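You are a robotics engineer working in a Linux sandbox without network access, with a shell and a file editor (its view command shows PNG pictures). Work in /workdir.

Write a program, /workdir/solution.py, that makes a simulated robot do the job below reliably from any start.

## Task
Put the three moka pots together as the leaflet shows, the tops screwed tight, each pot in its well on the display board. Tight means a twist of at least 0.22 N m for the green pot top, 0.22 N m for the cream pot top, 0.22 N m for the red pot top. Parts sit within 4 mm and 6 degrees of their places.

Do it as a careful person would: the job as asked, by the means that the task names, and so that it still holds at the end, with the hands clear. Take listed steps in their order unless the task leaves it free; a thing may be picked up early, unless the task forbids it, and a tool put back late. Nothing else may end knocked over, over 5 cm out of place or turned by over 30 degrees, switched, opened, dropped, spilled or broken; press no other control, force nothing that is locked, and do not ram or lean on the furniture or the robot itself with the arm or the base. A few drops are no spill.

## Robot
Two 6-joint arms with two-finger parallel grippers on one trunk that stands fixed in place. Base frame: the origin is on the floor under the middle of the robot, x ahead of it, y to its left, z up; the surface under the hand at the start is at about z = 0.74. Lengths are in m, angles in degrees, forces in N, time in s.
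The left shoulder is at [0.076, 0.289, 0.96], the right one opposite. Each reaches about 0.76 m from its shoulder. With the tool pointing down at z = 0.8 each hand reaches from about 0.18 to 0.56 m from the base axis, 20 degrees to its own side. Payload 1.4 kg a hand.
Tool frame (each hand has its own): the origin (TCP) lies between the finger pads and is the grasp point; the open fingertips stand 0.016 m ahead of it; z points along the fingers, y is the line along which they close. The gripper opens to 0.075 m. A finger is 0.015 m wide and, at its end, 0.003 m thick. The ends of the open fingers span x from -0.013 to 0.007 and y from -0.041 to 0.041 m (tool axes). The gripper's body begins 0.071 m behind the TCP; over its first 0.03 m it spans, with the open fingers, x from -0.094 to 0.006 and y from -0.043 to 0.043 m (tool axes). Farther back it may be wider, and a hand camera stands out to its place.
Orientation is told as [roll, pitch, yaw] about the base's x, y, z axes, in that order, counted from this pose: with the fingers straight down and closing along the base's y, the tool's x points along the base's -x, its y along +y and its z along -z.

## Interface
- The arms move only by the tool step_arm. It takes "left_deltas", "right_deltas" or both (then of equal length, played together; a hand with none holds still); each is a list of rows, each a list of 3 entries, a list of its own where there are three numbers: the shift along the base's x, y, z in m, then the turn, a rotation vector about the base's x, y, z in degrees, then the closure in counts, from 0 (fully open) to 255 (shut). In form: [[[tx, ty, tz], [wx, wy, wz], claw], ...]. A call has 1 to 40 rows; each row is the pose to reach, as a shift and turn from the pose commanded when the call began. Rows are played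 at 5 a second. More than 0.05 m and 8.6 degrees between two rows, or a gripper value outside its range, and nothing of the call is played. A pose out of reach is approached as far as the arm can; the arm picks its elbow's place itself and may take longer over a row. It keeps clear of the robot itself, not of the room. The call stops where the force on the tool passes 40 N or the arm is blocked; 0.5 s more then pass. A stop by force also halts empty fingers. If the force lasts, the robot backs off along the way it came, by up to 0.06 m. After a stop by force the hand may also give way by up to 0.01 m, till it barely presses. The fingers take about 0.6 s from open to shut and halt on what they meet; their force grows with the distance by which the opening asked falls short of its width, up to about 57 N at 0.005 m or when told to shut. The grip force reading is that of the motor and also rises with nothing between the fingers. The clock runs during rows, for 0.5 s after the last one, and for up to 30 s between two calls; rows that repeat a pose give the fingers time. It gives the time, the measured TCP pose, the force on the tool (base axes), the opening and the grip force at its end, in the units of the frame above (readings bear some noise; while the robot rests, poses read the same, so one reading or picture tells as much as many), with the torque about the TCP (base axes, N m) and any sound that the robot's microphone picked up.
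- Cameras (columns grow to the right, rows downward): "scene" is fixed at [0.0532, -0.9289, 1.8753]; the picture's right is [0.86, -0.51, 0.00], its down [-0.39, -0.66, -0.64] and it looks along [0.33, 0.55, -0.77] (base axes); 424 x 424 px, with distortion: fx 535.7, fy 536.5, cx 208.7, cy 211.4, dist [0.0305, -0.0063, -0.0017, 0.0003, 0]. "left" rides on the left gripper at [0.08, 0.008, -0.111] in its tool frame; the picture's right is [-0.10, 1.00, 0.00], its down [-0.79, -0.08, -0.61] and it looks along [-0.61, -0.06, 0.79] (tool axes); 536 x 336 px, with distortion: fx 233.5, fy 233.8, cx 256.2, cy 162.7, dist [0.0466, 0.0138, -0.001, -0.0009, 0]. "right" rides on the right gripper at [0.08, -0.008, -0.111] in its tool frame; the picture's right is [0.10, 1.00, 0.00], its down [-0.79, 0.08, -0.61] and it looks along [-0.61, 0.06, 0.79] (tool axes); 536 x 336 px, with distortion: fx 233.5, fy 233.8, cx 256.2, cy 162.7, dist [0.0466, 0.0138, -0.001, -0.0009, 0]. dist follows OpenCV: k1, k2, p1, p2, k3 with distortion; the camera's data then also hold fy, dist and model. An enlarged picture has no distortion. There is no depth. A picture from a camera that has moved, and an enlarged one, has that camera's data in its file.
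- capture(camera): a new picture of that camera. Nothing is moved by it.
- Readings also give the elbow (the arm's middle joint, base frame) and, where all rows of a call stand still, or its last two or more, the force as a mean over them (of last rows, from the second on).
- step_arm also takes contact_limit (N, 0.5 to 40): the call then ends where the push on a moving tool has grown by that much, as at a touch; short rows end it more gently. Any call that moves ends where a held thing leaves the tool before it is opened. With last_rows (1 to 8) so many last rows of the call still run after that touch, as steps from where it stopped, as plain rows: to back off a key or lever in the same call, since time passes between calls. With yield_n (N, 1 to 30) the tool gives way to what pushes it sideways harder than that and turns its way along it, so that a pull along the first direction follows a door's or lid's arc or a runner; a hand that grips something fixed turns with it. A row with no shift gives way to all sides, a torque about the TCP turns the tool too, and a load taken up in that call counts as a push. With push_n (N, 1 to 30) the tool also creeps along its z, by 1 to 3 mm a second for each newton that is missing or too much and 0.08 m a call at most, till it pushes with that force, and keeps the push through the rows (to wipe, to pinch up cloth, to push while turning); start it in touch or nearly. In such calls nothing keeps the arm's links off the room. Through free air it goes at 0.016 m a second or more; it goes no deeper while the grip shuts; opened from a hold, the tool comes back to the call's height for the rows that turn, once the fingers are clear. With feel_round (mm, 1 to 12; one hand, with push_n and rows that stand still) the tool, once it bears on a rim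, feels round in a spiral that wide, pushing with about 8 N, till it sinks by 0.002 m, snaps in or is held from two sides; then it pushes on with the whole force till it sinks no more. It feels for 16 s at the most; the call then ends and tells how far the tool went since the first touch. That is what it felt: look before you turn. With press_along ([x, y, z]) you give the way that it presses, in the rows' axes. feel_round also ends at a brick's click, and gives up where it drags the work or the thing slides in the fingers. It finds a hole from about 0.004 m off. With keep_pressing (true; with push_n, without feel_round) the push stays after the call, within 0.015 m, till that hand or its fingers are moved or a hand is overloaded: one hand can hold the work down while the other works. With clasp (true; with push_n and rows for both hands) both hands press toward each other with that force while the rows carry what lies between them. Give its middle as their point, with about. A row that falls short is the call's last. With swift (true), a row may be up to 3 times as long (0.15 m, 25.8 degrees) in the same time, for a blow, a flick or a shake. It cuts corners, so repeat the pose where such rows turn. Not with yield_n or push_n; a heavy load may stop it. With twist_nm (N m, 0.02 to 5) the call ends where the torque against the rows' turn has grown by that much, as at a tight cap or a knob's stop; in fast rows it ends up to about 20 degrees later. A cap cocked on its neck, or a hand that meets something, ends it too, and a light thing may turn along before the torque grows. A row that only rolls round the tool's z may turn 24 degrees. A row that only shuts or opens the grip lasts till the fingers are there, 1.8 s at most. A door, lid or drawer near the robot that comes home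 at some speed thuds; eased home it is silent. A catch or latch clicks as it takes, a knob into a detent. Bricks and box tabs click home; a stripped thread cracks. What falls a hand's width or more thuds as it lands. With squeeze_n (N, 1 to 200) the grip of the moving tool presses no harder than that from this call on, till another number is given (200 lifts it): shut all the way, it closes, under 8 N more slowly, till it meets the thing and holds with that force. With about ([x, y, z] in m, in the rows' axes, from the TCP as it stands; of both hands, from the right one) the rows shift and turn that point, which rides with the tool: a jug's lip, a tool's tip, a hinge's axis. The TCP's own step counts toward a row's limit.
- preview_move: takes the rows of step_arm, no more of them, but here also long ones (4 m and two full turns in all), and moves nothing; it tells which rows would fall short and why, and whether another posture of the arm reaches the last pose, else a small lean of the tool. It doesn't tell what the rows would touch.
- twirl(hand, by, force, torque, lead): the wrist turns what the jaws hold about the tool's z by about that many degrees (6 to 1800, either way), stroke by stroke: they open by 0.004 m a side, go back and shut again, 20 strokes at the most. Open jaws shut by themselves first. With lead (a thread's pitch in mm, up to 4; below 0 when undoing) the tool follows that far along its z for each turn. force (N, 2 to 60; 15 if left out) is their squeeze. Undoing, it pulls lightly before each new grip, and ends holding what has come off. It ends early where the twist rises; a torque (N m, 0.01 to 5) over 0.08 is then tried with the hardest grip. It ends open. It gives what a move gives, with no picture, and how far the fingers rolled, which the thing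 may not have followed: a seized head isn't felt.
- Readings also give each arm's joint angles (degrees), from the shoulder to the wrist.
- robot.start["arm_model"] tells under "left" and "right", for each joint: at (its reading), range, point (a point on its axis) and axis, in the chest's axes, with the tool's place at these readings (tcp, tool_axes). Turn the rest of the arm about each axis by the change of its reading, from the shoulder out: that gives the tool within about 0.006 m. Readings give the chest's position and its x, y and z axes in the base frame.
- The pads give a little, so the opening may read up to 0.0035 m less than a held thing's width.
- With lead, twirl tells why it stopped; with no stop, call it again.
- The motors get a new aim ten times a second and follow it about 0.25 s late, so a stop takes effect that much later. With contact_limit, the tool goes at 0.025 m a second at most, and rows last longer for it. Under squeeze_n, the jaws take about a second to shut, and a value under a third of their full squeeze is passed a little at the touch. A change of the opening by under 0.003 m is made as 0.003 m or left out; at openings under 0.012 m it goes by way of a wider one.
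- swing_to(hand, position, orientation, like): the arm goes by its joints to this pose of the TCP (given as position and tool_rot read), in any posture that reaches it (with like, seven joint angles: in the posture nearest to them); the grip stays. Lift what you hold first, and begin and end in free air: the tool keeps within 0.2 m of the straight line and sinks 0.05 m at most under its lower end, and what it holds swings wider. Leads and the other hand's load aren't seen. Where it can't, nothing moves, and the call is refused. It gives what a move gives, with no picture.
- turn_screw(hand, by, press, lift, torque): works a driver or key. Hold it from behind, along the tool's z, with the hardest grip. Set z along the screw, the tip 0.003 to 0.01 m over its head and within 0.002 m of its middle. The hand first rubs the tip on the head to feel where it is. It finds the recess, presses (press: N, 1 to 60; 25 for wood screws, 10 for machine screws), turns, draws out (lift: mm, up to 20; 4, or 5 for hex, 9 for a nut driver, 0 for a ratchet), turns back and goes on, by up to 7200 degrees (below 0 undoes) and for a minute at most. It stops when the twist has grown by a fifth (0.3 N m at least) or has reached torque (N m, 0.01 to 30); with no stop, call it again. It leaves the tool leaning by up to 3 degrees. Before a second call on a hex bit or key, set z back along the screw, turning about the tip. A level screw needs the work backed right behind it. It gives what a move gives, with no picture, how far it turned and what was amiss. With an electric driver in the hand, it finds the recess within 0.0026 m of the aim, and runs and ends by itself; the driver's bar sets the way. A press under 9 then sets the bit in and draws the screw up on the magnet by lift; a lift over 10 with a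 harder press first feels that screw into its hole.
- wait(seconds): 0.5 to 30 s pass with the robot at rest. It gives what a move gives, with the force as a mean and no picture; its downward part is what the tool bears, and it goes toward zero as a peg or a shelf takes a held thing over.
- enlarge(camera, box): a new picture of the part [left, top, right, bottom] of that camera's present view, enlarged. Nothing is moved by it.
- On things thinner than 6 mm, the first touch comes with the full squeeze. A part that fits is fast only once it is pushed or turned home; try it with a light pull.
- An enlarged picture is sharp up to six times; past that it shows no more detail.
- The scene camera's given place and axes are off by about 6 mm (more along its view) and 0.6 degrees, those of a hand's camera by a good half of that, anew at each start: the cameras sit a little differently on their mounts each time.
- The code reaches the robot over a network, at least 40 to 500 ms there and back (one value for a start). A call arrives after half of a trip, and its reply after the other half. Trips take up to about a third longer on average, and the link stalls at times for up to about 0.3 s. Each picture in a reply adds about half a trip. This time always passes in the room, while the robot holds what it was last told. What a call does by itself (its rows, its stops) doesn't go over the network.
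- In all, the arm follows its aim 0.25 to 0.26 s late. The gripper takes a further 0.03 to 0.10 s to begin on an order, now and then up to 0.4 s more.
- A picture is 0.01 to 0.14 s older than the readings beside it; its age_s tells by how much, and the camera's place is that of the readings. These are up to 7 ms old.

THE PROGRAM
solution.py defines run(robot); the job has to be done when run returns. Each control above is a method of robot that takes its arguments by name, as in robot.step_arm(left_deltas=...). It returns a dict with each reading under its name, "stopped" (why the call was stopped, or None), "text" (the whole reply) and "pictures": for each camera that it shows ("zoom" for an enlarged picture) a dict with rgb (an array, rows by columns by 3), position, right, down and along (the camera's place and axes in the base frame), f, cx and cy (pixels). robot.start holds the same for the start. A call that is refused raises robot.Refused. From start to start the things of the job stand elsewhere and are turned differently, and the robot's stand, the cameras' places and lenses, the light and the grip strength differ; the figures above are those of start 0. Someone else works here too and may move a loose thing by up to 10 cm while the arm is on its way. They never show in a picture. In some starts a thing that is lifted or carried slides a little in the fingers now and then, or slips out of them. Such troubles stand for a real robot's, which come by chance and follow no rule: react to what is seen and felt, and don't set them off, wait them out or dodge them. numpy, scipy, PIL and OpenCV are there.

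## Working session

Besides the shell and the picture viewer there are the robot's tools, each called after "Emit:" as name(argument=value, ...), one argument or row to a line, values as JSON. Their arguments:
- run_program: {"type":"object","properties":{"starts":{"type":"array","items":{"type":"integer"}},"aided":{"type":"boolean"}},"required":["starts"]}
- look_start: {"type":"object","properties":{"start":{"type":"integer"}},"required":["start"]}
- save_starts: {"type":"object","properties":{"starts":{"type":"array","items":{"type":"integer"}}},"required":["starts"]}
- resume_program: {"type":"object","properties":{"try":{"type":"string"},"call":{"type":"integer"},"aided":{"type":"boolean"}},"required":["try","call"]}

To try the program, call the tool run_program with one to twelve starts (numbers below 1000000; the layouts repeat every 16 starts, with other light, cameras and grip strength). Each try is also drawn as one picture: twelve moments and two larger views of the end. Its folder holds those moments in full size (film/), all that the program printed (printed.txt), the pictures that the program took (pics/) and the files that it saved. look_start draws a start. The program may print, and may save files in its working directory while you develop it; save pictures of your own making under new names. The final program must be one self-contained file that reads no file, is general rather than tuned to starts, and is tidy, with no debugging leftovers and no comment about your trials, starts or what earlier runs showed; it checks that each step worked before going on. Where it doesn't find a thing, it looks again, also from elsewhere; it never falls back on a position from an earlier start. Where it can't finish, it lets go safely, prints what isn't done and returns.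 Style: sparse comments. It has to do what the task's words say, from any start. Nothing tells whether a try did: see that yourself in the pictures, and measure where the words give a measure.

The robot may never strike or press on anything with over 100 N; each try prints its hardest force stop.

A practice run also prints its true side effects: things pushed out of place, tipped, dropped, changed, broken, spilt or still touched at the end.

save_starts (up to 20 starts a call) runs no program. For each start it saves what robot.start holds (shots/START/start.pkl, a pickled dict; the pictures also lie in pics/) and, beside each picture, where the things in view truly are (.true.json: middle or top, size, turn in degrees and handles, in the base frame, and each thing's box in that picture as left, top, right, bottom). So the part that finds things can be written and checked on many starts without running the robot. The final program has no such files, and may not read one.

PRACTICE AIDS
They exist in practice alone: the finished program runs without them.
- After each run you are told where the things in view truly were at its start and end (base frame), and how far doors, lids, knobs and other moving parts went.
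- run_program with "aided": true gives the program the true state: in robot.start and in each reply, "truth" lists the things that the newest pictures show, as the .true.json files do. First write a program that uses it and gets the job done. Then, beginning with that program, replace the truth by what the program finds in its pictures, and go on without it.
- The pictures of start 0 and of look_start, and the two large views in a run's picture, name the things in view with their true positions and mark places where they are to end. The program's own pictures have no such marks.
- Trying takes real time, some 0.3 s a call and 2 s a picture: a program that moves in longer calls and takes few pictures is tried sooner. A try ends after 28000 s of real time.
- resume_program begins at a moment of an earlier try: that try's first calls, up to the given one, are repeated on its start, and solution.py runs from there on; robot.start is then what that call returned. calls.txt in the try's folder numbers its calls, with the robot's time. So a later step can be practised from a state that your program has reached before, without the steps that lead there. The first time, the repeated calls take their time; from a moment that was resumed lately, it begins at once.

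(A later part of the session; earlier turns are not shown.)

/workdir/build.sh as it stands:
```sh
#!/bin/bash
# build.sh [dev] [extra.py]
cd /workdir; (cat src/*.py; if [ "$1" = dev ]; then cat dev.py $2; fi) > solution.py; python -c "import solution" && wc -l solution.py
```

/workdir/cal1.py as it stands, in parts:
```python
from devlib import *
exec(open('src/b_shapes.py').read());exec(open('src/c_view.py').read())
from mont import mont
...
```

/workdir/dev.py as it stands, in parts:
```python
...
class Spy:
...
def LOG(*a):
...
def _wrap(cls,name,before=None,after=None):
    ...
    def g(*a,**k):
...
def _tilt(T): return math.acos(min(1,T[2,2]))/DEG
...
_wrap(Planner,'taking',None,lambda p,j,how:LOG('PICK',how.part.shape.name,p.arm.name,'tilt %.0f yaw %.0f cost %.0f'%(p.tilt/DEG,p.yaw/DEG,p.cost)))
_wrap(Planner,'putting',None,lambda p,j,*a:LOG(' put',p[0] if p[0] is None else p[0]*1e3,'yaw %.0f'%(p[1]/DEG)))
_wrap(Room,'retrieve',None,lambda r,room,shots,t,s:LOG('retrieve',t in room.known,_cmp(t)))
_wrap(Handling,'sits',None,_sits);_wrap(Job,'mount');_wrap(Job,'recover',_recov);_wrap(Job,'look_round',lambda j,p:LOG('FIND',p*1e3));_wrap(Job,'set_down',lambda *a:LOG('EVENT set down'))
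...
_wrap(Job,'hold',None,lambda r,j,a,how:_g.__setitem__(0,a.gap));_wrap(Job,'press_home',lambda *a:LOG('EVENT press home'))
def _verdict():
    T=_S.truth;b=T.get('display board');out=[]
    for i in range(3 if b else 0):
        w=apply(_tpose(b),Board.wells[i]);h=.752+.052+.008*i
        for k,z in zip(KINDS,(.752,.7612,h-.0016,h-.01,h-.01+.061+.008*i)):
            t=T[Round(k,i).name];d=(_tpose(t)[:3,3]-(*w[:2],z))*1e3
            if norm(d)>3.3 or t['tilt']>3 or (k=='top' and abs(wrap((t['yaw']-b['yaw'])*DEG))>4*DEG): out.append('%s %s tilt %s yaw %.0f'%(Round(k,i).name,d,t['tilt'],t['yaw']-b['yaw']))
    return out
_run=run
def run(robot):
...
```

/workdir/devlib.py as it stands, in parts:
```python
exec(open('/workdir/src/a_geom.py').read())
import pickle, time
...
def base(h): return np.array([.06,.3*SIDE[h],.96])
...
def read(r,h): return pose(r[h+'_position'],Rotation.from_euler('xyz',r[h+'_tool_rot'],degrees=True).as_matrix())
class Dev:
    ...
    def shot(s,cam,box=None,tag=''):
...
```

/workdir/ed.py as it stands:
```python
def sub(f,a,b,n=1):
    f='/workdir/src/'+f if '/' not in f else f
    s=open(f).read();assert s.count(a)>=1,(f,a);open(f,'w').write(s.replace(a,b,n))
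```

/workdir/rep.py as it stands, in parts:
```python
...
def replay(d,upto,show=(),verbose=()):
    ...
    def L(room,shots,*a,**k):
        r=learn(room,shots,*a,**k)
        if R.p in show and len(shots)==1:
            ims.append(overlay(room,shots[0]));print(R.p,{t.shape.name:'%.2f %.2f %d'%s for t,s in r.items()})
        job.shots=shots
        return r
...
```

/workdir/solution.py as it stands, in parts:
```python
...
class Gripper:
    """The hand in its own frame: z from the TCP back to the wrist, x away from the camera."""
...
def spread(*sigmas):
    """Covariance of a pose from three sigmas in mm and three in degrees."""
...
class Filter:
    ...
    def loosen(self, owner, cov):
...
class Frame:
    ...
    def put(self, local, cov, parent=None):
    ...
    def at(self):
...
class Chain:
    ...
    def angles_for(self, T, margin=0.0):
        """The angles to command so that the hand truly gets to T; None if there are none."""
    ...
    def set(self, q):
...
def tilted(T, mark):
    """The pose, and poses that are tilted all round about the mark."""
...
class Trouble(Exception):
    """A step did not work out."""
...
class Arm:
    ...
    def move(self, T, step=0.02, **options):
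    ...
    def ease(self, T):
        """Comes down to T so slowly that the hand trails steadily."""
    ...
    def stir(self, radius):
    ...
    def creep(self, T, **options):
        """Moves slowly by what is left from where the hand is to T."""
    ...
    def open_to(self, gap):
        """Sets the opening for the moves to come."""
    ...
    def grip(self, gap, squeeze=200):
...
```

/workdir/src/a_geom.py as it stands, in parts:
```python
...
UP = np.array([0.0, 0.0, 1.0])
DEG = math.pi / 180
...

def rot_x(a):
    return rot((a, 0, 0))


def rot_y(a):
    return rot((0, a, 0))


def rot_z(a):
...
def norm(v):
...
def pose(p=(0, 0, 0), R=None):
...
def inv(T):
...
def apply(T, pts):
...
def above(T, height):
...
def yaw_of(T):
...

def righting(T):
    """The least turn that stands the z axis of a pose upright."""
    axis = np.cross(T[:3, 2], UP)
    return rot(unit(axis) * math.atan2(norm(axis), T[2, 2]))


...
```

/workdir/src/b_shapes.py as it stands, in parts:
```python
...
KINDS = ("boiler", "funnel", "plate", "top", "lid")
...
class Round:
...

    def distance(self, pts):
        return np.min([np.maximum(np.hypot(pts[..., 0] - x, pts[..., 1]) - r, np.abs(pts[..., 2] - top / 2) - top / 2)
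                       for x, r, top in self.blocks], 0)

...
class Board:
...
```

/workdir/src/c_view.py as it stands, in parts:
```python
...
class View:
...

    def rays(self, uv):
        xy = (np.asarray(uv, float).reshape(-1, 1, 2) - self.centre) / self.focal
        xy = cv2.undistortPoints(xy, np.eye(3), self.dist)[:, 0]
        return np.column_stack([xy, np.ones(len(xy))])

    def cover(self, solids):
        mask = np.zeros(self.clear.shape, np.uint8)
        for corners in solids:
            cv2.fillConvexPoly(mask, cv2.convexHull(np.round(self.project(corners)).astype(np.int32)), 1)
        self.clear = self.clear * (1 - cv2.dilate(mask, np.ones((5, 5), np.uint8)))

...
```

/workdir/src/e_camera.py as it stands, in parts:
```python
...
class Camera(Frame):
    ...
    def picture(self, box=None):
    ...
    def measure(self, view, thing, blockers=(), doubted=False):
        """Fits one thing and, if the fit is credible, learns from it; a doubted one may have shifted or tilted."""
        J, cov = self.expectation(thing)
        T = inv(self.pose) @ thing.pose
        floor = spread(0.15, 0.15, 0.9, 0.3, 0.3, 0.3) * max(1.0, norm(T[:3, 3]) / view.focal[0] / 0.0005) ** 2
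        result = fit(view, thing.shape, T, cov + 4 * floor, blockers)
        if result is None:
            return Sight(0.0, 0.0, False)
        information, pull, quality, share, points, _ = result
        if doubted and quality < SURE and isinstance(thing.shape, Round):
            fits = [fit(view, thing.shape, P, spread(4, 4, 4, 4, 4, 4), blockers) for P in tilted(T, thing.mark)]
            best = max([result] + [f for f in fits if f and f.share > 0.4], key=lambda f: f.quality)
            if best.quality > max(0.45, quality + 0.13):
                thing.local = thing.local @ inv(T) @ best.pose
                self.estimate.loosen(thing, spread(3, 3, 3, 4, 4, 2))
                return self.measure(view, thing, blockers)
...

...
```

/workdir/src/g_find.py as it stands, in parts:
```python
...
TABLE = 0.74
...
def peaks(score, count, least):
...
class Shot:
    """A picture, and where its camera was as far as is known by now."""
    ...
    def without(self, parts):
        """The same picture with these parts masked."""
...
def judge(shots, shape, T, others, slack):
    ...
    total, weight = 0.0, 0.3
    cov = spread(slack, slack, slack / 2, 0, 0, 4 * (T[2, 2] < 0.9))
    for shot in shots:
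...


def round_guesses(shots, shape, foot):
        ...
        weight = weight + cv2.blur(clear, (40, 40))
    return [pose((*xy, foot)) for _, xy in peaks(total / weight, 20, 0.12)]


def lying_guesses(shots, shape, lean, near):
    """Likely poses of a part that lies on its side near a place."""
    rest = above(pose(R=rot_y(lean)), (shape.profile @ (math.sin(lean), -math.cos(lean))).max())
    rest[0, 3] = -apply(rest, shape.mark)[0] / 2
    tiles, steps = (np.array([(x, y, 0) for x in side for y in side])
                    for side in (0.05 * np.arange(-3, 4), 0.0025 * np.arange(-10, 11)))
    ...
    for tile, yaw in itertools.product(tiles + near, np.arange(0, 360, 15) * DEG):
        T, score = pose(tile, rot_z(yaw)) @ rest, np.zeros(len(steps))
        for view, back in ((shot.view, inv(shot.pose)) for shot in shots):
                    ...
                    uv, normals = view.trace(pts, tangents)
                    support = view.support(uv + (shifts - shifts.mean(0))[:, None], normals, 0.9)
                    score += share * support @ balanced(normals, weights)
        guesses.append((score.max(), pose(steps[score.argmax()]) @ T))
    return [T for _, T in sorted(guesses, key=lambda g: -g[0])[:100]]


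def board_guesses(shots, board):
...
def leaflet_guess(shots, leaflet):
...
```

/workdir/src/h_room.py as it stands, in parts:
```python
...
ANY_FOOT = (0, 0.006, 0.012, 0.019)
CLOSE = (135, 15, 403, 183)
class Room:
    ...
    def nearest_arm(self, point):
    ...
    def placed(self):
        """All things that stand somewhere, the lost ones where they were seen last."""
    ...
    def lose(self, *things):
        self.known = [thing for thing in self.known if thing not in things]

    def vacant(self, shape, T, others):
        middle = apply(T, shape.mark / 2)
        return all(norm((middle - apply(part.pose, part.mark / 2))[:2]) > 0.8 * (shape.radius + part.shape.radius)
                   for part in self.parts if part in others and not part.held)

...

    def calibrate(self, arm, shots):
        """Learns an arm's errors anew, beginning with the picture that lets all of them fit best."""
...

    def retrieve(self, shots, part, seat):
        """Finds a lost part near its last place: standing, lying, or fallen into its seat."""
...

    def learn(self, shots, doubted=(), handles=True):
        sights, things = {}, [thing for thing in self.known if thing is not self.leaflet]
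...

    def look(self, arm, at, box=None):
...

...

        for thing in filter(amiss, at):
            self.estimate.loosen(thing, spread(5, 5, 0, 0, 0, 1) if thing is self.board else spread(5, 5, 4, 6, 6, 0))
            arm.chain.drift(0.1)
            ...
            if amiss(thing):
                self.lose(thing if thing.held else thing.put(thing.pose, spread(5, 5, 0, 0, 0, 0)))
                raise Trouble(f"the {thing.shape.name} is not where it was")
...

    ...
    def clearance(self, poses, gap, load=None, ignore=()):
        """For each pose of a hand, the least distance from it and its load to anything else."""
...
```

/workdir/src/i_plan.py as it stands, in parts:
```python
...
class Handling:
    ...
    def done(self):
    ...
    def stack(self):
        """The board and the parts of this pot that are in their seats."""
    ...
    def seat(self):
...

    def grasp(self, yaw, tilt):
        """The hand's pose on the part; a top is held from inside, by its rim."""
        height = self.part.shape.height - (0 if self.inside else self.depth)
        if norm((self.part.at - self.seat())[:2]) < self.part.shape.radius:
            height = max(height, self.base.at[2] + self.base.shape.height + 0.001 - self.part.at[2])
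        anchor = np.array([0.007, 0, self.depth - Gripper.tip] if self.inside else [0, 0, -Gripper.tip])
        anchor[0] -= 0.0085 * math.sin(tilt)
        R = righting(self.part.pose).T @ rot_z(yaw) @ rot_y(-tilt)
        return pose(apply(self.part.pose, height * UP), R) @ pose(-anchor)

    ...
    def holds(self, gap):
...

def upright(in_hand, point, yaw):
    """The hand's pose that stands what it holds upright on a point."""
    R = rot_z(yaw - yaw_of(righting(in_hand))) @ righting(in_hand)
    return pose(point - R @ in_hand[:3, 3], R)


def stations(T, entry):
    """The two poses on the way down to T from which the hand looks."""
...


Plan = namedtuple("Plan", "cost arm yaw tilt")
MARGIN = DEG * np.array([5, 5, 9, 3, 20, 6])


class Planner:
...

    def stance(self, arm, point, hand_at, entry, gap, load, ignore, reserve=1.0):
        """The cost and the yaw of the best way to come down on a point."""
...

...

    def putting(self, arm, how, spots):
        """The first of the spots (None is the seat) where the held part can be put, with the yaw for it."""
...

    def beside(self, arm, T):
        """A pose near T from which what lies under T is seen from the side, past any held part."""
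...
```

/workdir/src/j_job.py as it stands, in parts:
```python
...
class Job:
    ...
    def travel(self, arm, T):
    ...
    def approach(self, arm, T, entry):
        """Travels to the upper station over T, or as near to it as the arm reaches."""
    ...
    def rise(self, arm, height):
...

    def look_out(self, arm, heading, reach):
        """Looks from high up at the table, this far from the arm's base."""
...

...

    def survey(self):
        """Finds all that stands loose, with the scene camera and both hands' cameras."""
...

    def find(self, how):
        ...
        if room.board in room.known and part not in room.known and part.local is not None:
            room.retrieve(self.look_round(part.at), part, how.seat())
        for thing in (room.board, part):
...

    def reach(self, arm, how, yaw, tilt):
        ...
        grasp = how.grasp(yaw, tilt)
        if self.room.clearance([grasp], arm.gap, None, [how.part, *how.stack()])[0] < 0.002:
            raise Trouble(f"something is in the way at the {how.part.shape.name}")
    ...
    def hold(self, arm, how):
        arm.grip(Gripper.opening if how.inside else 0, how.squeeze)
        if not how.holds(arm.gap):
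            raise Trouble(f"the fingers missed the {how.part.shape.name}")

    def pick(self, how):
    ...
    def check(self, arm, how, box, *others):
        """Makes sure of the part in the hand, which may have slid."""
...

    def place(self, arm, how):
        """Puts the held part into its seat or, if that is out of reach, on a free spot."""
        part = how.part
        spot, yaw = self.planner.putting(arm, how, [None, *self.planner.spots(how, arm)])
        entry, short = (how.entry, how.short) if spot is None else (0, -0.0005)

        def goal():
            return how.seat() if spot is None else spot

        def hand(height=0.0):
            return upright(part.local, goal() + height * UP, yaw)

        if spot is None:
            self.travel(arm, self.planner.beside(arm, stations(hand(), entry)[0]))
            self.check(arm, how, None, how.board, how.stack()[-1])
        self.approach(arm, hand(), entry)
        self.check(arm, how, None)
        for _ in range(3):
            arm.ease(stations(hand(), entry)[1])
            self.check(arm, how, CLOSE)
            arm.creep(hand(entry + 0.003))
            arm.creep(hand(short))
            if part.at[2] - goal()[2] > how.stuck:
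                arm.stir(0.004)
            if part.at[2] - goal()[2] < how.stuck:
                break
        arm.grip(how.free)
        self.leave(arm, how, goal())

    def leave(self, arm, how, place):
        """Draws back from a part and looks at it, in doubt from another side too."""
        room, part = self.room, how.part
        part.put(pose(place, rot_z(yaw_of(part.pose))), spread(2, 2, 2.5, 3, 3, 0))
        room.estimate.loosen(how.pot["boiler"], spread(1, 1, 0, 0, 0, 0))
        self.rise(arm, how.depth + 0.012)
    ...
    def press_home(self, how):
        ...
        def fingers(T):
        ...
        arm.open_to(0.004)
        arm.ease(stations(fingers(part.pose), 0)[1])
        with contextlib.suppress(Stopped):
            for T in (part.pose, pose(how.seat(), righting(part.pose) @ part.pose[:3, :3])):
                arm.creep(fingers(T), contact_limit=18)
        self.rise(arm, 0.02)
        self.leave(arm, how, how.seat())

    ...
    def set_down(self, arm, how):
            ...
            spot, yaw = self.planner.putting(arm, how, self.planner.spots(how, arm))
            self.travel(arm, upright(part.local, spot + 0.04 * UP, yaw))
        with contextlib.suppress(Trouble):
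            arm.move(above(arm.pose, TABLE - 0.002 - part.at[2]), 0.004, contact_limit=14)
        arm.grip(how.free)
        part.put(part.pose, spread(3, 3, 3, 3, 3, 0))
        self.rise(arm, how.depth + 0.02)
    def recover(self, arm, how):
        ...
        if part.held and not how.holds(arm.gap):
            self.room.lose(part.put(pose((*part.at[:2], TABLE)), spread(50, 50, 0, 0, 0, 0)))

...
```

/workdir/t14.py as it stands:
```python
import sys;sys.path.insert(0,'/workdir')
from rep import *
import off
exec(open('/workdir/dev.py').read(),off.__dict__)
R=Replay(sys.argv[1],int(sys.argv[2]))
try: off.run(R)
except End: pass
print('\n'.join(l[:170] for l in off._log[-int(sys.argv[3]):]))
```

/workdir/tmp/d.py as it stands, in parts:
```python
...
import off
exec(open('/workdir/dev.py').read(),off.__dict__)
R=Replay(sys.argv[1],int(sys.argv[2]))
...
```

```bash
cd /workdir && cat >> ed.py <<'E'
def cut(f,a,b,new):
    f='/workdir/src/'+f if '/' not in f else f
    s=open(f).read();i=s.index(a);j=s.index(b,i) if b else len(s);open(f,'w').write(s[:i]+new+s[j:])
E
cat > tmp/e.py <<'E'
from ed import *
sub('b_shapes.py','''    def distance(self, pts):
        return np.min([np.maximum(np.hypot''','''    def rest(self, lean):
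        """Its pose on a level surface, leaning toward x, with its middle over the origin."""
        lowest = (self.profile @ (abs(math.sin(lean)), -math.cos(lean))).max()
        return pose((-self.height / 2 * math.sin(lean), 0, lowest), rot_y(lean))

    def distance(self, pts):
        return np.min([np.maximum(np.hypot''')
cut('g_find.py','    rest = above(pose(R=rot_y(lean))','    tiles, steps','')
sub('g_find.py','rot_z(yaw)) @ rest,','rot_z(yaw)) @ shape.rest(lean),')
sub('g_find.py','normals, 0.9)','normals, 1.5)')
sub('g_find.py','sorted(guesses, key=lambda g: -g[0])[:100]','sorted(guesses, key=lambda g: -g[0])[:8]')
sub('g_find.py','spread(slack, slack, slack / 2, 0, 0, 4 * (T[2, 2] < 0.9))','spread(slack, slack, slack / 2, *np.multiply((2, 2, 4), toppled(T)))')
sub('a_geom.py','''def righting(T):''','''def toppled(T):
    return T[2, 2] < math.cos(30 * DEG)


def righting(T):''')
cut('h_room.py','    def vacant(','    def calibrate(','''    def masked(self, shots):
        return [shot.without(part for part in self.parts if part in self.known) for shot in shots]

    def adopt(self, shots, guesses, least):
        """Gives each thing the guessed place that the pictures bear out best, unless another has it."""
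        scores = [judge(shots, thing.shape, T, self.known, 4 if thing is self.board else 2) for thing, T, _ in guesses]
        adopted = []
        for score, (thing, T, cov) in sorted(zip(scores, guesses), key=lambda s: -s[0]):
            vacant = all(norm((T[:3, 3] - o.at)[:2]) > 0.8 * (thing.shape.radius + o.shape.radius) for o in adopted)
            if score > least and vacant and thing not in adopted:
                adopted.append(thing.put(T, cov))
        self.known += adopted

    def standing(self, shots, part):
        feet = self.feet[part]
        cov = spread(10, 10, 3, 1, 1, 0) if len(feet) > 1 else spread(10, 10, 0.3, 0.05, 0.05, 0)
        return [(part, T, cov) for foot in feet for T in round_guesses(shots, part.shape, TABLE + foot)]

    def identify(self, shots, wanted):
        self.lose(*wanted)
        cov, rest = spread(10, 10, 0.3, 0.05, 0.05, 1.5), self.masked(shots)
        if self.leaflet in wanted:
            guesses = [leaflet_guess(some, self.leaflet.shape) for some in (shots[:1], shots)]
            self.adopt(shots, [(self.leaflet, T, cov) for T in guesses], -1)
        if self.board in wanted:
            self.adopt(shots, [(self.board, T, cov) for T in board_guesses(shots, self.board.shape)], 0.25)
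        self.adopt(rest, [guess for part in self.parts if part in wanted for guess in self.standing(rest, part)], 0.33)
        self.learn(shots)

''')
sub('g_find.py','peaks(total / weight, 20, 0.12)','peaks(total / weight, 4, 0.12)')
cut('h_room.py','    def retrieve(','    def learn(','''    def retrieve(self, shots, part, seat, under):
        """Finds a lost part near its last place: in its seat, where it hides what is under it, standing or lying."""
        sight = self.learn(shots).get(self.board)
        if sight and sight.share > 0.5 and not sight.credible:
            self.lose(self.board)
        if norm((part.at - seat)[:2]) < 0.05:
            bare = 0.4 if under is self.board else judge(shots, under.shape, under.pose, set(self.known) - {under}, 2)
            self.adopt(shots, [(part, above(T, part.shape.neck * norm(T[:2, 2])), spread(2, 2, 2.5, 4, 4, 0))
                               for T in tilted(pose(seat), part.mark)], max(bare, 0.3) + 0.07)
        rest, self.feet[part] = self.masked(shots), ANY_FOOT
        guesses = [guess for guess in self.standing(rest, part) if norm(guess[1][:2, 3] - part.at[:2]) < 0.2]
        if part not in self.known:
            self.adopt(rest, guesses, 0.5)
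        if part not in self.known:
            guesses += [(part, T, spread(4, 4, 3, 6, 6, 6)) for lean in part.shape.leans for foot in (0, Board.height)
                        for T in lying_guesses(rest, part.shape, lean, (*part.at[:2], TABLE + foot))]
            self.adopt(rest, guesses, 0.3)
        self.learn(shots)

''')
sub('h_room.py','spread(5, 5, 4, 6, 6, 0)','spread(5, 5, 4, 6, 6, 6)')
sub('e_camera.py','spread(3, 3, 3, 4, 4, 2)','spread(3, 3, 3, 4, 4, 4)')
# planner
sub('i_plan.py','''        anchor[0] -= 0.0085 * math.sin(tilt)
''','''        anchor += (-0.0085 * math.sin(tilt), 0, 0.01 * max(0.0, 0.7 - math.cos(tilt)))
''')
cut('i_plan.py','''

def upright(in_hand''','def stations(','''
    def hand(self, in_hand, spot, yaw):
        """The hand's pose that brings the part it holds to a spot, or to its seat if that is None."""
        point, lean = spot or (self.seat(), 0)
        R = rot_z(-yaw_of(righting(in_hand))) @ righting(in_hand)
        return pose(point, rot_z(yaw)) @ self.part.shape.rest(lean) @ pose(-R @ in_hand[:3, 3], R)


''')
cut('i_plan.py','    def stance(','    def putting(','''    def stance(self, arm, point, hand_at, entry, gap, load, ignore, reserve=1.0, rolls=ROLLS):
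        """The cost and the yaw of the best way to come down on a point."""
        options = [(math.inf, 0.0)]
        for yaw in arm.chain.heading(point) + rolls:
            poses = [hand_at(yaw), *stations(hand_at(yaw), entry)]
            angles = (arm.chain.angles_for(T, reserve * MARGIN) for T in poses if abs(T[2, 1]) < 0.1)
            angles = list(itertools.takewhile(lambda q: q is not None, angles))
            clear = self.room.clearance(poses, gap, load, ignore).min() if len(angles) == len(poses) else 0
            if clear > 0.004 * reserve:
                elbow, lean, roll = np.min(angles, 0)[2] / DEG, *np.abs(angles[0][4:]) / DEG
                options.append((0.1 * roll + 0.3 * lean + 0.5 * max(0, -30 - elbow) + 3000 * max(0, 0.015 - clear), yaw))
        return min(options)

    def put_stance(self, arm, how, in_hand, spot, reserve=1.0):
        """A part that is laid on its side is turned with its mouth away from the arm."""
        point, lean = spot or (how.seat(), 0)
        entry, ignore = (0, []) if spot else (how.entry, how.stack())
        return self.stance(arm, point, functools.partial(how.hand, in_hand, spot), entry, max(how.width, how.free),
                           apply(in_hand, how.part.shape.hull), [how.part, *ignore], reserve,
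                           ROLLS[lean * np.cos(ROLLS) >= 0.15 * abs(lean)])

    def spots(self, how, arm):
        """Free places on the table, each with a lean for the part; those that suit the arm at the seat too come first."""
        shape = how.part.shape
        pts = np.array([(x, y, TABLE) for x in np.arange(0.23, 0.6, 0.015) for y in np.arange(-0.55, 0.55, 0.015)])
        inside = np.array([cv2.pointPolygonTest(self.table, p[:2], True) for p in pts])
        free = [thing.shape.distance(apply(inv(thing.pose), pts)) for thing in self.room.placed() if thing is not how.part]
        free += [np.linalg.norm(pts[:, :2] - xy, axis=1) - 0.09 for xy in self.rack]
        pts = pts[(np.min(free, 0) > shape.radius + 0.015) & (inside > shape.radius - 0.01)]
        bases = [a.chain.base[:2] for a in (arm, self.room.nearest_arm(how.seat()))]
        points = [point for some in (bases, bases[:1])
                  for point in sorted(pts, key=lambda p: max(abs(norm(p[:2] - base) - 0.3) for base in some))[:42:7]]
        leans = [0, shape.leans[0], -shape.leans[0]] if shape.leans and toppled(how.part.pose) else [0]
        return [(point, lean) for lean in leans for point in points]

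    def grasps(self, how):
        part, gap = how.part, max(how.width, how.free)
        tilts = range(-120, 141, 5) if toppled(part.pose) else range(0, how.max_tilt + 1, 5)
        for tilt, arm in itertools.product(sorted(tilts, key=abs), self.room.arms):
            grasp = functools.partial(how.grasp, tilt=tilt * DEG)
            cost, yaw = self.stance(arm, part.at, grasp, how.rise(), gap, None, [part, *how.beneath()])
            if cost < math.inf:
                yield Plan(abs(tilt) + cost, arm, yaw, tilt * DEG)

    def taking(self, how):
        """The best grasp that brings a part to its seat or, failing that, to a place for a second grasp."""
        best, grasps = Plan(math.inf, None, None, None), list(self.grasps(how))
        for spot in [None] + self.spots(how, self.room.nearest_arm(how.part.at)):
            for plan in grasps:
                if plan.cost < best.cost:
                    in_hand = inv(how.grasp(plan.yaw, plan.tilt)) @ how.part.pose
                    cost = plan.cost + self.put_stance(plan.arm, how, in_hand, spot)[0]
                    best = plan._replace(cost=cost) if cost < best.cost else best
            if best.arm:
                return best
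        raise Trouble(f"no way was found to take the {how.part.shape.name}")

''')
sub('i_plan.py','''MARGIN = DEG * np.array([5, 5, 9, 3, 20, 6])
''','''MARGIN = DEG * np.array([5, 5, 9, 3, 20, 6])
ROLLS = DEG * np.arange(-110, 111, 10)
''')
sub('i_plan.py','''    def grasp(self, yaw, tilt):''','''    def beneath(self):
        """What the part stands on or in, if it is at its seat."""
        return self.stack() if norm((self.part.at - self.seat())[:2]) < self.part.shape.radius else []

    def grasp(self, yaw, tilt):''')
sub('i_plan.py','''        if norm((self.part.at - self.seat())[:2]) < self.part.shape.radius:
            height''','''        if self.beneath():
            height''')
# job
sub('j_job.py','[how.part, *how.stack()]','[how.part, *how.beneath()]')
cut('j_job.py','    def look_out(','    def survey(','''    def look_out(self, arm, heading, reach, box=None):
        """Looks from high up at the table, this far from the arm's base."""
        radius = float(np.clip(reach - 0.04, 0.18, 0.38))
        tilt = max(5 * DEG, math.atan2(reach - radius + 0.08, 0.33) - 20 * DEG)
        self.travel(arm, pose(arm.chain.base, rot_z(heading)) @ pose((radius, 0, 0), rot_y(-tilt)))
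        return Shot(arm.picture(box), arm.camera)

    def look_round(self, point):
        shots, nearest = [], self.room.nearest_arm(point)
        for arm in sorted(self.room.arms, key=lambda arm: arm is not self.out):
            heading, reach = arm.chain.heading(point), norm((point - arm.chain.base)[:2])
            if arm is nearest or reach < 0.65:
                arm.open_to(Gripper.opening)
                shots += [self.look_out(arm, heading + side / reach, reach + farther, CLOSE)
                          for side, farther in ((0, 0.03), (0.09, -0.05), (0, -0.13), (-0.09, -0.05))]
        return shots

''')
sub('j_job.py','part, how.seat())','part, how.seat(), how.stack()[-1])')
cut('j_job.py','    def place(','        room.estimate.loosen(how.pot["boiler"]','''    def place(self, arm, how):
        """Puts the held part into its seat or, if that is out of reach, on a free spot."""
        part = how.part
        spot, yaw = self.planner.putting(arm, how, [None, *self.planner.spots(how, arm)])
        entry, short = (0, -0.0005) if spot else (how.entry, how.short)

        def hand():
            return how.hand(part.local, spot, yaw)

        def stuck():
            return (arm.pose - hand())[2, 3] > how.stuck

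        if not spot:
            self.travel(arm, self.planner.beside(arm, stations(hand(), entry)[0]))
            self.check(arm, how, None, how.board, how.stack()[-1])
        self.approach(arm, hand(), entry)
        self.check(arm, how, None)
        for _ in range(3):
            arm.ease(stations(hand(), entry)[1])
            self.check(arm, how, CLOSE)
            arm.creep(above(hand(), entry + 0.003))
            arm.creep(above(hand(), short))
            if stuck():
                arm.stir(0.004)
            if not stuck():
                break
        arm.grip(how.free)
        self.leave(arm, how, hand() @ part.local)

    def leave(self, arm, how, place):
        """Draws back from a part and looks at it, in doubt from another side too."""
        room, part = self.room, how.part
        part.put(place, spread(2, 2, 2.5, 3, 3, 3))
''')
sub('j_job.py','''        arm.ease(stations(fingers(part.pose), 0)[1])
        with contextlib.suppress(Stopped):
            for T in (part.pose, pose(how.seat(), righting(part.pose) @ part.pose[:3, :3])):''','''        arm.ease(stations(fingers(part.pose), 0)[1])
        home = pose(how.seat(), righting(part.pose) @ part.pose[:3, :3])
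        with contextlib.suppress(Stopped):
            for T in (part.pose, home):''')
sub('j_job.py','self.leave(arm, how, how.seat())','self.leave(arm, how, home)')
sub('j_job.py','self.travel(arm, upright(part.local, spot + 0.04 * UP, yaw))','self.travel(arm, above(how.hand(part.local, spot, yaw), 0.04))')
sub('j_job.py','''            arm.move(above(arm.pose, TABLE - 0.002 - part.at[2]), 0.004, contact_limit=14)''','''            lowest = apply(part.pose, part.shape.skin)[:, 2].min()
            arm.move(above(arm.pose, TABLE - 0.002 - lowest), 0.004, contact_limit=14)''')
sub('j_job.py','spread(3, 3, 3, 3, 3, 0)','spread(3, 3, 3, 3, 3, 3)')
sub('j_job.py','''        if not how.holds(arm.gap):
            raise Trouble(f"the fingers''','''        if not how.holds(arm.gap):
            self.room.lose(how.part)
            raise Trouble(f"the fingers''')
sub('h_room.py','''        self.known = [thing for thing in self.known if thing not in things]
''','''        self.known = [thing for thing in self.known if thing not in things]
        for thing in things:
            if isinstance(thing.parent, Frame):
                thing.put(thing.pose, np.zeros((6, 6)))
''')
sub('h_room.py','self.lose(thing if thing.held else thing.put(thing.pose, spread(5, 5, 0, 0, 0, 0)))','self.lose(thing)')
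sub('j_job.py','part.put(pose((*part.at[:2], TABLE)), spread(50, 50, 0, 0, 0, 0))','part.put(pose((*part.at[:2], TABLE)), np.zeros((6, 6)))')
f='/workdir/dev.py'
sub(f,"p[0] if p[0] is None else p[0]*1e3,","p[0] and (p[0][0]*1e3,round(p[0][1]/DEG)),")
sub(f,"lambda r,room,shots,t,s:","lambda r,room,shots,t,*s:")
sub(f,"def _verdict():","""_judge=judge;_sc=[]
def judge(shots,shape,T,*a):
    s=_judge(shots,shape,T,*a);t=_S.truth.get(shape.name)
    if t: _sc.append((s,norm(apply(T,shape.mark/2)-t['centre'])*1e3,_tilt(T)))
    return s
_wrap(Room,'retrieve',lambda *a:_sc.clear(),lambda *a:LOG('scores',*['%.2f d%.0f t%.0f;'%s for s in sorted(_sc)[::-1][:2]+[s for s in sorted(_sc)[::-1] if s[1]>30][:1]]))
def _verdict():""")
sub(f,"if norm(d)>3.3 or","if KINDS.index(k)>KINDS.index(UPTO): continue\n            if norm(d)>3.3 or")
sub(f,"_run=run","UPTO='lid';_run=run")
E
PYTHONPATH=. python tmp/e.py; ./build.sh dev x_drop.py; python -m pyflakes solution.py 2>&1 | head; grep -n "upright(" src/*.py
cat > t16.py <<'E'
# planner on lying parts at random places
from rep import *
rng=np.random.default_rng(int(sys.argv[3]));kind=sys.argv[2]
job=replay(sys.argv[1],int(sys.argv[4]));room=job.room
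for p in room.parts:
    if p.held: room.lose(p);p.parent=None;p.local=None
how=[h for h in job.steps if h.part.shape.kind==kind and not h.done()][-1];part=how.part;n=0
while n<14:
    xy=rng.uniform((.3,-.35),(.62,.35));T=pose((*xy,TABLE),rot_z(rng.uniform(-3.14,3.14)))@part.shape.rest(part.shape.leans[0])
    if min(t.shape.distance(apply(inv(t.pose)@T,part.shape.skin)).min() for t in room.placed() if t is not part)<.008: continue
    n+=1;part.put(T,np.zeros((6,6)));out=[];t0=time.time()
    try:
        for k in range(4):
            p=job.planner.taking(how);p.arm.chain.set(p.arm.chain.angles_for(how.grasp(p.yaw,p.tilt)));part.put(inv(p.arm.pose)@part.pose,np.zeros((6,6)),p.arm.chain)
            spot,yaw=job.planner.putting(p.arm,how,[None,*job.planner.spots(how,p.arm)]);out.append('%s t%.0f -> %s'%(p.arm.name[0],p.tilt/DEG,spot and (spot[0][:2],round(spot[1]/DEG))))
            part.put(how.hand(part.local,spot,yaw)@part.local,np.zeros((6,6)))
            if not spot: break
    except Trouble as e: out.append('FAIL')
    print(xy,'dir %.0f'%(math.atan2(T[1,2],T[0,2])/DEG),' | '.join(out).replace('array',''),'%.0fs'%(time.time()-t0),flush=True)
E
export OMP_NUM_THREADS=1 OPENBLAS_NUM_THREADS=1; timeout 550 python t16.py 024_start61 funnel 0 45 > tmp/o0 2>&1 & timeout 550 python t16.py 024_start62 boiler 1 35 > tmp/o1 2>&1; wait; cat tmp/o0 tmp/o1
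```

```text
1904 solution.py
python3.13: No module named pyflakes
[0.49 0.16] dir 16 l t65 -> None 2s
[0.6  0.22] dir -179 l t-15 -> None 2s
[0.36 0.25] dir 15 l t40 -> None 2s
[0.46 0.27] dir 156 l t-10 -> None 2s
[0.41 0.05] dir -64 r t-35 -> None 3s
[ 0.58 -0.19] dir 44 r t80 -> (([0.35, 0.11]), 62) | l t40 -> None 8s
[0.33 0.23] dir 103 l t-15 -> None 2s
[0.38 0.26] dir -159 l t-25 -> None 2s
[ 0.41 -0.24] dir -18 r t65 -> None 2s
[ 0.55 -0.19] dir -161 r t-20 -> None 2s
[ 0.43 -0.21] dir -147 r t-45 -> None 2s
[0.36 0.31] dir -49 l t35 -> None 1s
[0.33 0.09] dir 154 FAIL 1s
[0.44 0.08] dir 178 l t-20 -> None 2s
[0.46 0.32] dir -128 FAIL 1s
[ 0.6  -0.13] dir -28 FAIL 1s
[ 0.56 -0.06] dir 18 r t130 -> (([ 0.32, -0.31]), 102) | r t110 -> (([ 0.32, -0.31]), 102) | r t60 -> None 12s
[ 0.49 -0.17] dir 122 l t-60 -> None 2s
[ 0.39 -0.35] dir 52 r t130 -> (([ 0.32, -0.31]), 102) | r t110 -> (([ 0.32, -0.31]), 102) | r t60 -> None 16s
[ 0.61 -0.24] dir -6 FAIL 1s
[ 0.59 -0.05] dir 32 r t135 -> (([ 0.32, -0.31]), 102) | r t110 -> (([ 0.32, -0.31]), 102) | r t60 -> None 11s
[ 0.57 -0.31] dir 117 FAIL 1s
[0.54 0.07] dir 150 FAIL 1s
[0.52 0.  ] dir -152 FAIL 1s
[0.55 0.02] dir -126 FAIL 10s
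[ 0.61 -0.07] dir -74 FAIL 1s
[ 0.57 -0.08] dir 171 r t-80 -> (([ 0.33, -0.32]), -102) | r t110 -> (([ 0.32, -0.31]), 102) | r t60 -> None 18s
[0.36 0.34] dir 93 l t55 -> None 2s
```

```bash
cd /workdir && sed -i "s/^DROP=.*/DROP={'boiler','funnel','plate'};UPTO='plate'/; s/^_limit.*/_limit[:]=4,25/" x_drop.py && ./build.sh dev x_drop.py && cat > undefined.py <<'E'
import ast,builtins,sys
t=ast.parse(open('solution.py').read());d=set(dir(builtins))
for n in ast.walk(t):
    if isinstance(n,(ast.FunctionDef,ast.ClassDef)): d.add(n.name)
    if isinstance(n,ast.Name) and not isinstance(n.ctx,ast.Load): d.add(n.id)
    if isinstance(n,ast.arg): d.add(n.arg)
    if isinstance(n,ast.alias): d.add((n.asname or n.name))
    if isinstance(n,ast.ExceptHandler): d.add(n.name)
print('undefined',{n.id for n in ast.walk(t) if isinstance(n,ast.Name) and n.id not in d})
u={n.id for n in ast.walk(t) if isinstance(n,ast.Name) and isinstance(n.ctx,ast.Load)}|{n.attr for n in ast.walk(t) if isinstance(n,ast.Attribute) and isinstance(n.ctx,ast.Load)}
print('unused',{n.name for n in ast.walk(t) if isinstance(n,(ast.FunctionDef,ast.ClassDef))}-u,{n.attr for n in ast.walk(t) if isinstance(n,ast.Attribute)}-u)
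E
python undefined.py; grep -n "vacant\|\.guesses(" src/*.py; export OMP_NUM_THREADS=1 OPENBLAS_NUM_THREADS=1; (cd tmp; python ../t14.py 023_start48 62 12 > o0 2>&1) & python t13.py 022_start40 023_start57; wait; cat tmp/o0
```

```text
1904 solution.py
undefined set()
unused {'rays', '__getattr__', 'rot_x'} {'told'}
src/h_room.py:55:            vacant = all(norm((T[:3, 3] - o.at)[:2]) > 0.8 * (thing.shape.radius + o.shape.radius) for o in adopted)
src/h_room.py:56:            if score > least and vacant and thing not in adopted:
 ~~~~~~~~~^^^^^^^^^^^^^
  File "<string>", line 38, in g
  File "/workdir/src/h_room.py", line 120, in look
    shot = Shot(arm.picture(box), arm.camera)
                ~~~~~~~~~~~^^^^^
  File "/workdir/src/f_arm.py", line 45, in picture
    view = self.camera.picture(box)
  File "/workdir/src/e_camera.py", line 20, in picture
    return View(self.robot.capture(camera=self.name)["pictures"][self.name])
                ~~~~~~~~~~~~~~~~~~~~~~~~~~~~~~~~~~~~~~~~~~~~~~~~^^^^^^^^^^^
KeyError: 'left'

#45 p26 t99   creep miss [ 1.4  2.9 -0.4] l lag [ 1.7  7.   3.7] -9.7 F [ 0.2  0.7  1.8] Tz -0.05 gap 75.0
#46 p26 t101   hold -0.9 l lag [ 1.9  7.1  2.6] -9.7 F [-3.6  0.5  1.8] Tz -0.03 gap 60.1
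#47 p26 t102  put None yaw -63
#51 p27 t108   see 0.40 0.80 large boiler [ 408.  -169.7  814.1] tilt 0.9 yaw -35 | err [ 2.   3.3  2.1] tilt 1 yaw 37 slid [ 0.3  0.5 -0.2 -0.2 -1. ]
#53 p28 t111   see 0.44 0.79 large boiler [ 330.8 -238.5  787.9] tilt 2.5 yaw -36 | err [ 3.8  0.5  0.9] tilt 1 yaw 36 slid [ 0.1  0.6 -0.5  0.1 -0.6]
#56 p29 t114   see 0.41 0.80 large boiler [ 351.1 -272.6  765.3] tilt 1.1 yaw -35 | err [ 4.1  3.4  1.3] tilt 1 yaw 37 slid [ 1.   0.8  0.1  0.5  0.8]
#57 p29 t117   creep miss [ 1.  -0.8  1.8] l lag [-3.2  4.3 -3.2] 0.3 F [-4.1  8.2 -0.9] Tz -0.02 gap 60.1
#58 p29 t118   creep miss [-0.3 -2.5  6. ] l lag [-3.4  1.8  2.8] 0.2 F [ 0.5 -0.7  1.6] Tz 0.08 gap 60.1
#59 p29 t124   STIR l lag [-2.7  2.3 -0.1] 0.5 F [-1.1  0.  -0.6] Tz 0.04 gap 60.1
#62 p30 t127   see 0.42 0.91 large boiler [ 356.6 -278.8  752.5] tilt 1.4 yaw -35 | err [ 4.6  6.2  0.5] tilt 0 yaw 37 
#65 p31 t137 CRASH Traceback (most recent call last):
  File "<string>", line 103, in run
  File "/workdir/src/j_job.py", line 306, in run
    stage()
    ~~~~~^^
  File 
#65 p31 t137 END cpu 88 ['small boiler [190.9  62.4 -12. ] tilt 0 yaw 62', 'small funnel [ 270.9 -236.6  -21.2] tilt 0 yaw -1', 'small plate [116.9 -68.6 -44.4] tilt 0 yaTraceback (most recent call last):
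  File "/workdir/t13.py", line 27, in <module>
    for d in sys.argv[1:]: go(d)
                           ~~^^^
  File "/workdir/t13.py", line 16, in go
    t0=time.time();job.survey(room.things);G['judge']=J;E=np.array([t.at-tpose(tr[t.shape.name])[:3,3] for t in room.known if t.shape.name in tr])*1e3;print(d,'%.0fs spread'%(time.time()-t0),np.abs(E-np.median(E,0)).max(0))
                   ~~~~~~~~~~^^^^^^^^^^^^^
TypeError: Job.survey() takes 1 positional argument but 2 were given
```

```bash
cd /workdir && sed -i 's/job.survey(room.things)/job.survey()/' t13.py && cat > tmp/e.py <<'E'
from ed import *
cut('c_view.py','    def rays(','    def cover(','')
cut('a_geom.py','def rot_x(','def rot_y(','')
E
PYTHONPATH=. python tmp/e.py; export OMP_NUM_THREADS=1 OPENBLAS_NUM_THREADS=1; python t13.py 022_start40 > tmp/o1 2>&1 & sed -i 's/ims.append(overlay(room,shots\[0\]))/ims.append(overlay(room,shots[0],int(os.environ.get("S",1))))/' rep.py; S=2 python rep.py 023_start48 26 30 | cut -c1-100; wait; cat tmp/o1
```

```text
26 {'large boiler': '0.51 0.91 1'}
30 {'large boiler': '0.42 0.91 1', 'cream top': '0.53 0.69 1', 'green top': '0.62 0.72 1', 'red top'
022_start40 73s spread [1.91 0.84 0.43]
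022_start40 small boiler 0.46/0.40
```

View /workdir/tmp/a.png

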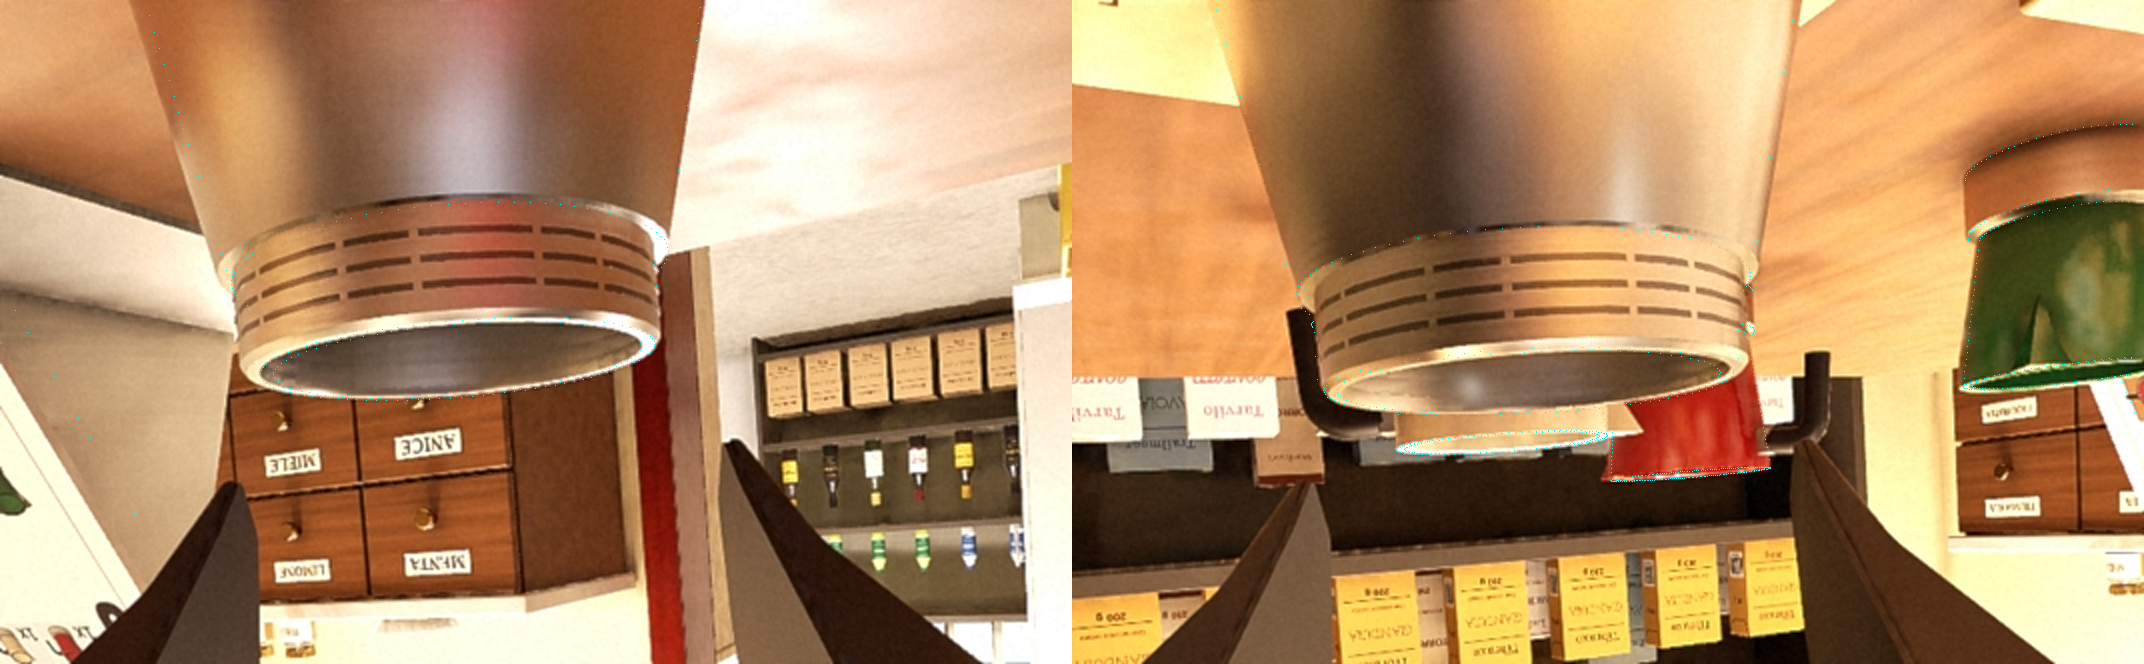

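```bash
cd /workdir && ls && cat build.sh && cat x_drop.py && wc -l src/*.py && ./build.sh dev x_drop.py && python undefined.py
```

```text
build.sh
cal1.py
cal2.py
cal3.py
calls.py
dev.py
devlib.py
ed.py
embed.py
exp1.py
exp2.py
exp3.py
exp4.py
exp5.py
exp_collect.py
exp_hand.py
exp_survey.py
exp_zoom.py
hand1.py
hand2.py
kin0.py
lay.py
meas0.py
meas1.py
meas2.py
meas3.py
mk.sh
mont.py
off.py
pics
pics.py
rep.py
runs
shots
solution.py
src
start0
stats.py
sumlog.py
t1.py
t10.py
t11.py
t12.py
t13.py
t14.py
t15.py
t16.py
t2.py
t2b.py
t3.py
t4.py
t5.py
t6.py
t7.py
t8.py
t9.py
tmp
undefined.py
x_drop.py
xlib.py
#!/bin/bash
# build.sh [dev] [extra.py]
cd /workdir; (cat src/*.py; if [ "$1" = dev ]; then cat dev.py $2; fi) > solution.py; python -c "import solution" && wc -l solution.py

# dev only: lets parts fall on purpose, to practise the recovery
DROP={'boiler','funnel','plate'};UPTO='plate'
_limit[:]=4,25
_dropped=set();_place=Job.place;_next=Job.next_step
def _dropping(j,arm,how):
    if how.part.shape.kind in DROP and how not in _dropped:
        _dropped.add(how);rng=np.random.default_rng(int(abs(arm.pose[0,3])*1e6))
        d=(how.seat()-how.part.at)*(1,1,0);s=rng.uniform(0,1);T=pose(d*s*max(0,1-.09/norm(d)))@arm.pose
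        T=above(T,max(0,.785-how.part.at[2]))
        with contextlib.suppress(Trouble): j.travel(arm,T)
        LOG('EVENT DROP',how.part.shape.name,how.part.at*1e3)
        arm.grip(how.free);arm.grip(Gripper.opening if how.inside else 0)
        raise Stopped('let fall on purpose')
    return _place(j,arm,how)
Job.place=_dropping
def _nx(j):
    how=_next(j)
    return how if how and KINDS.index(how.part.shape.kind)<=KINDS.index(UPTO) else None
Job.next_step=_nx
   82 src/a_geom.py
  177 src/b_shapes.py
   37 src/b_shapes2.py
  129 src/c_view.py
  244 src/d_model.py
  110 src/e_camera.py
  118 src/f_arm.py
  185 src/g_find.py
  149 src/h_room.py
  228 src/i_plan.py
  310 src/j_job.py
 1769 total
1895 solution.py
undefined set()
unused {'__getattr__'} {'told'}
```

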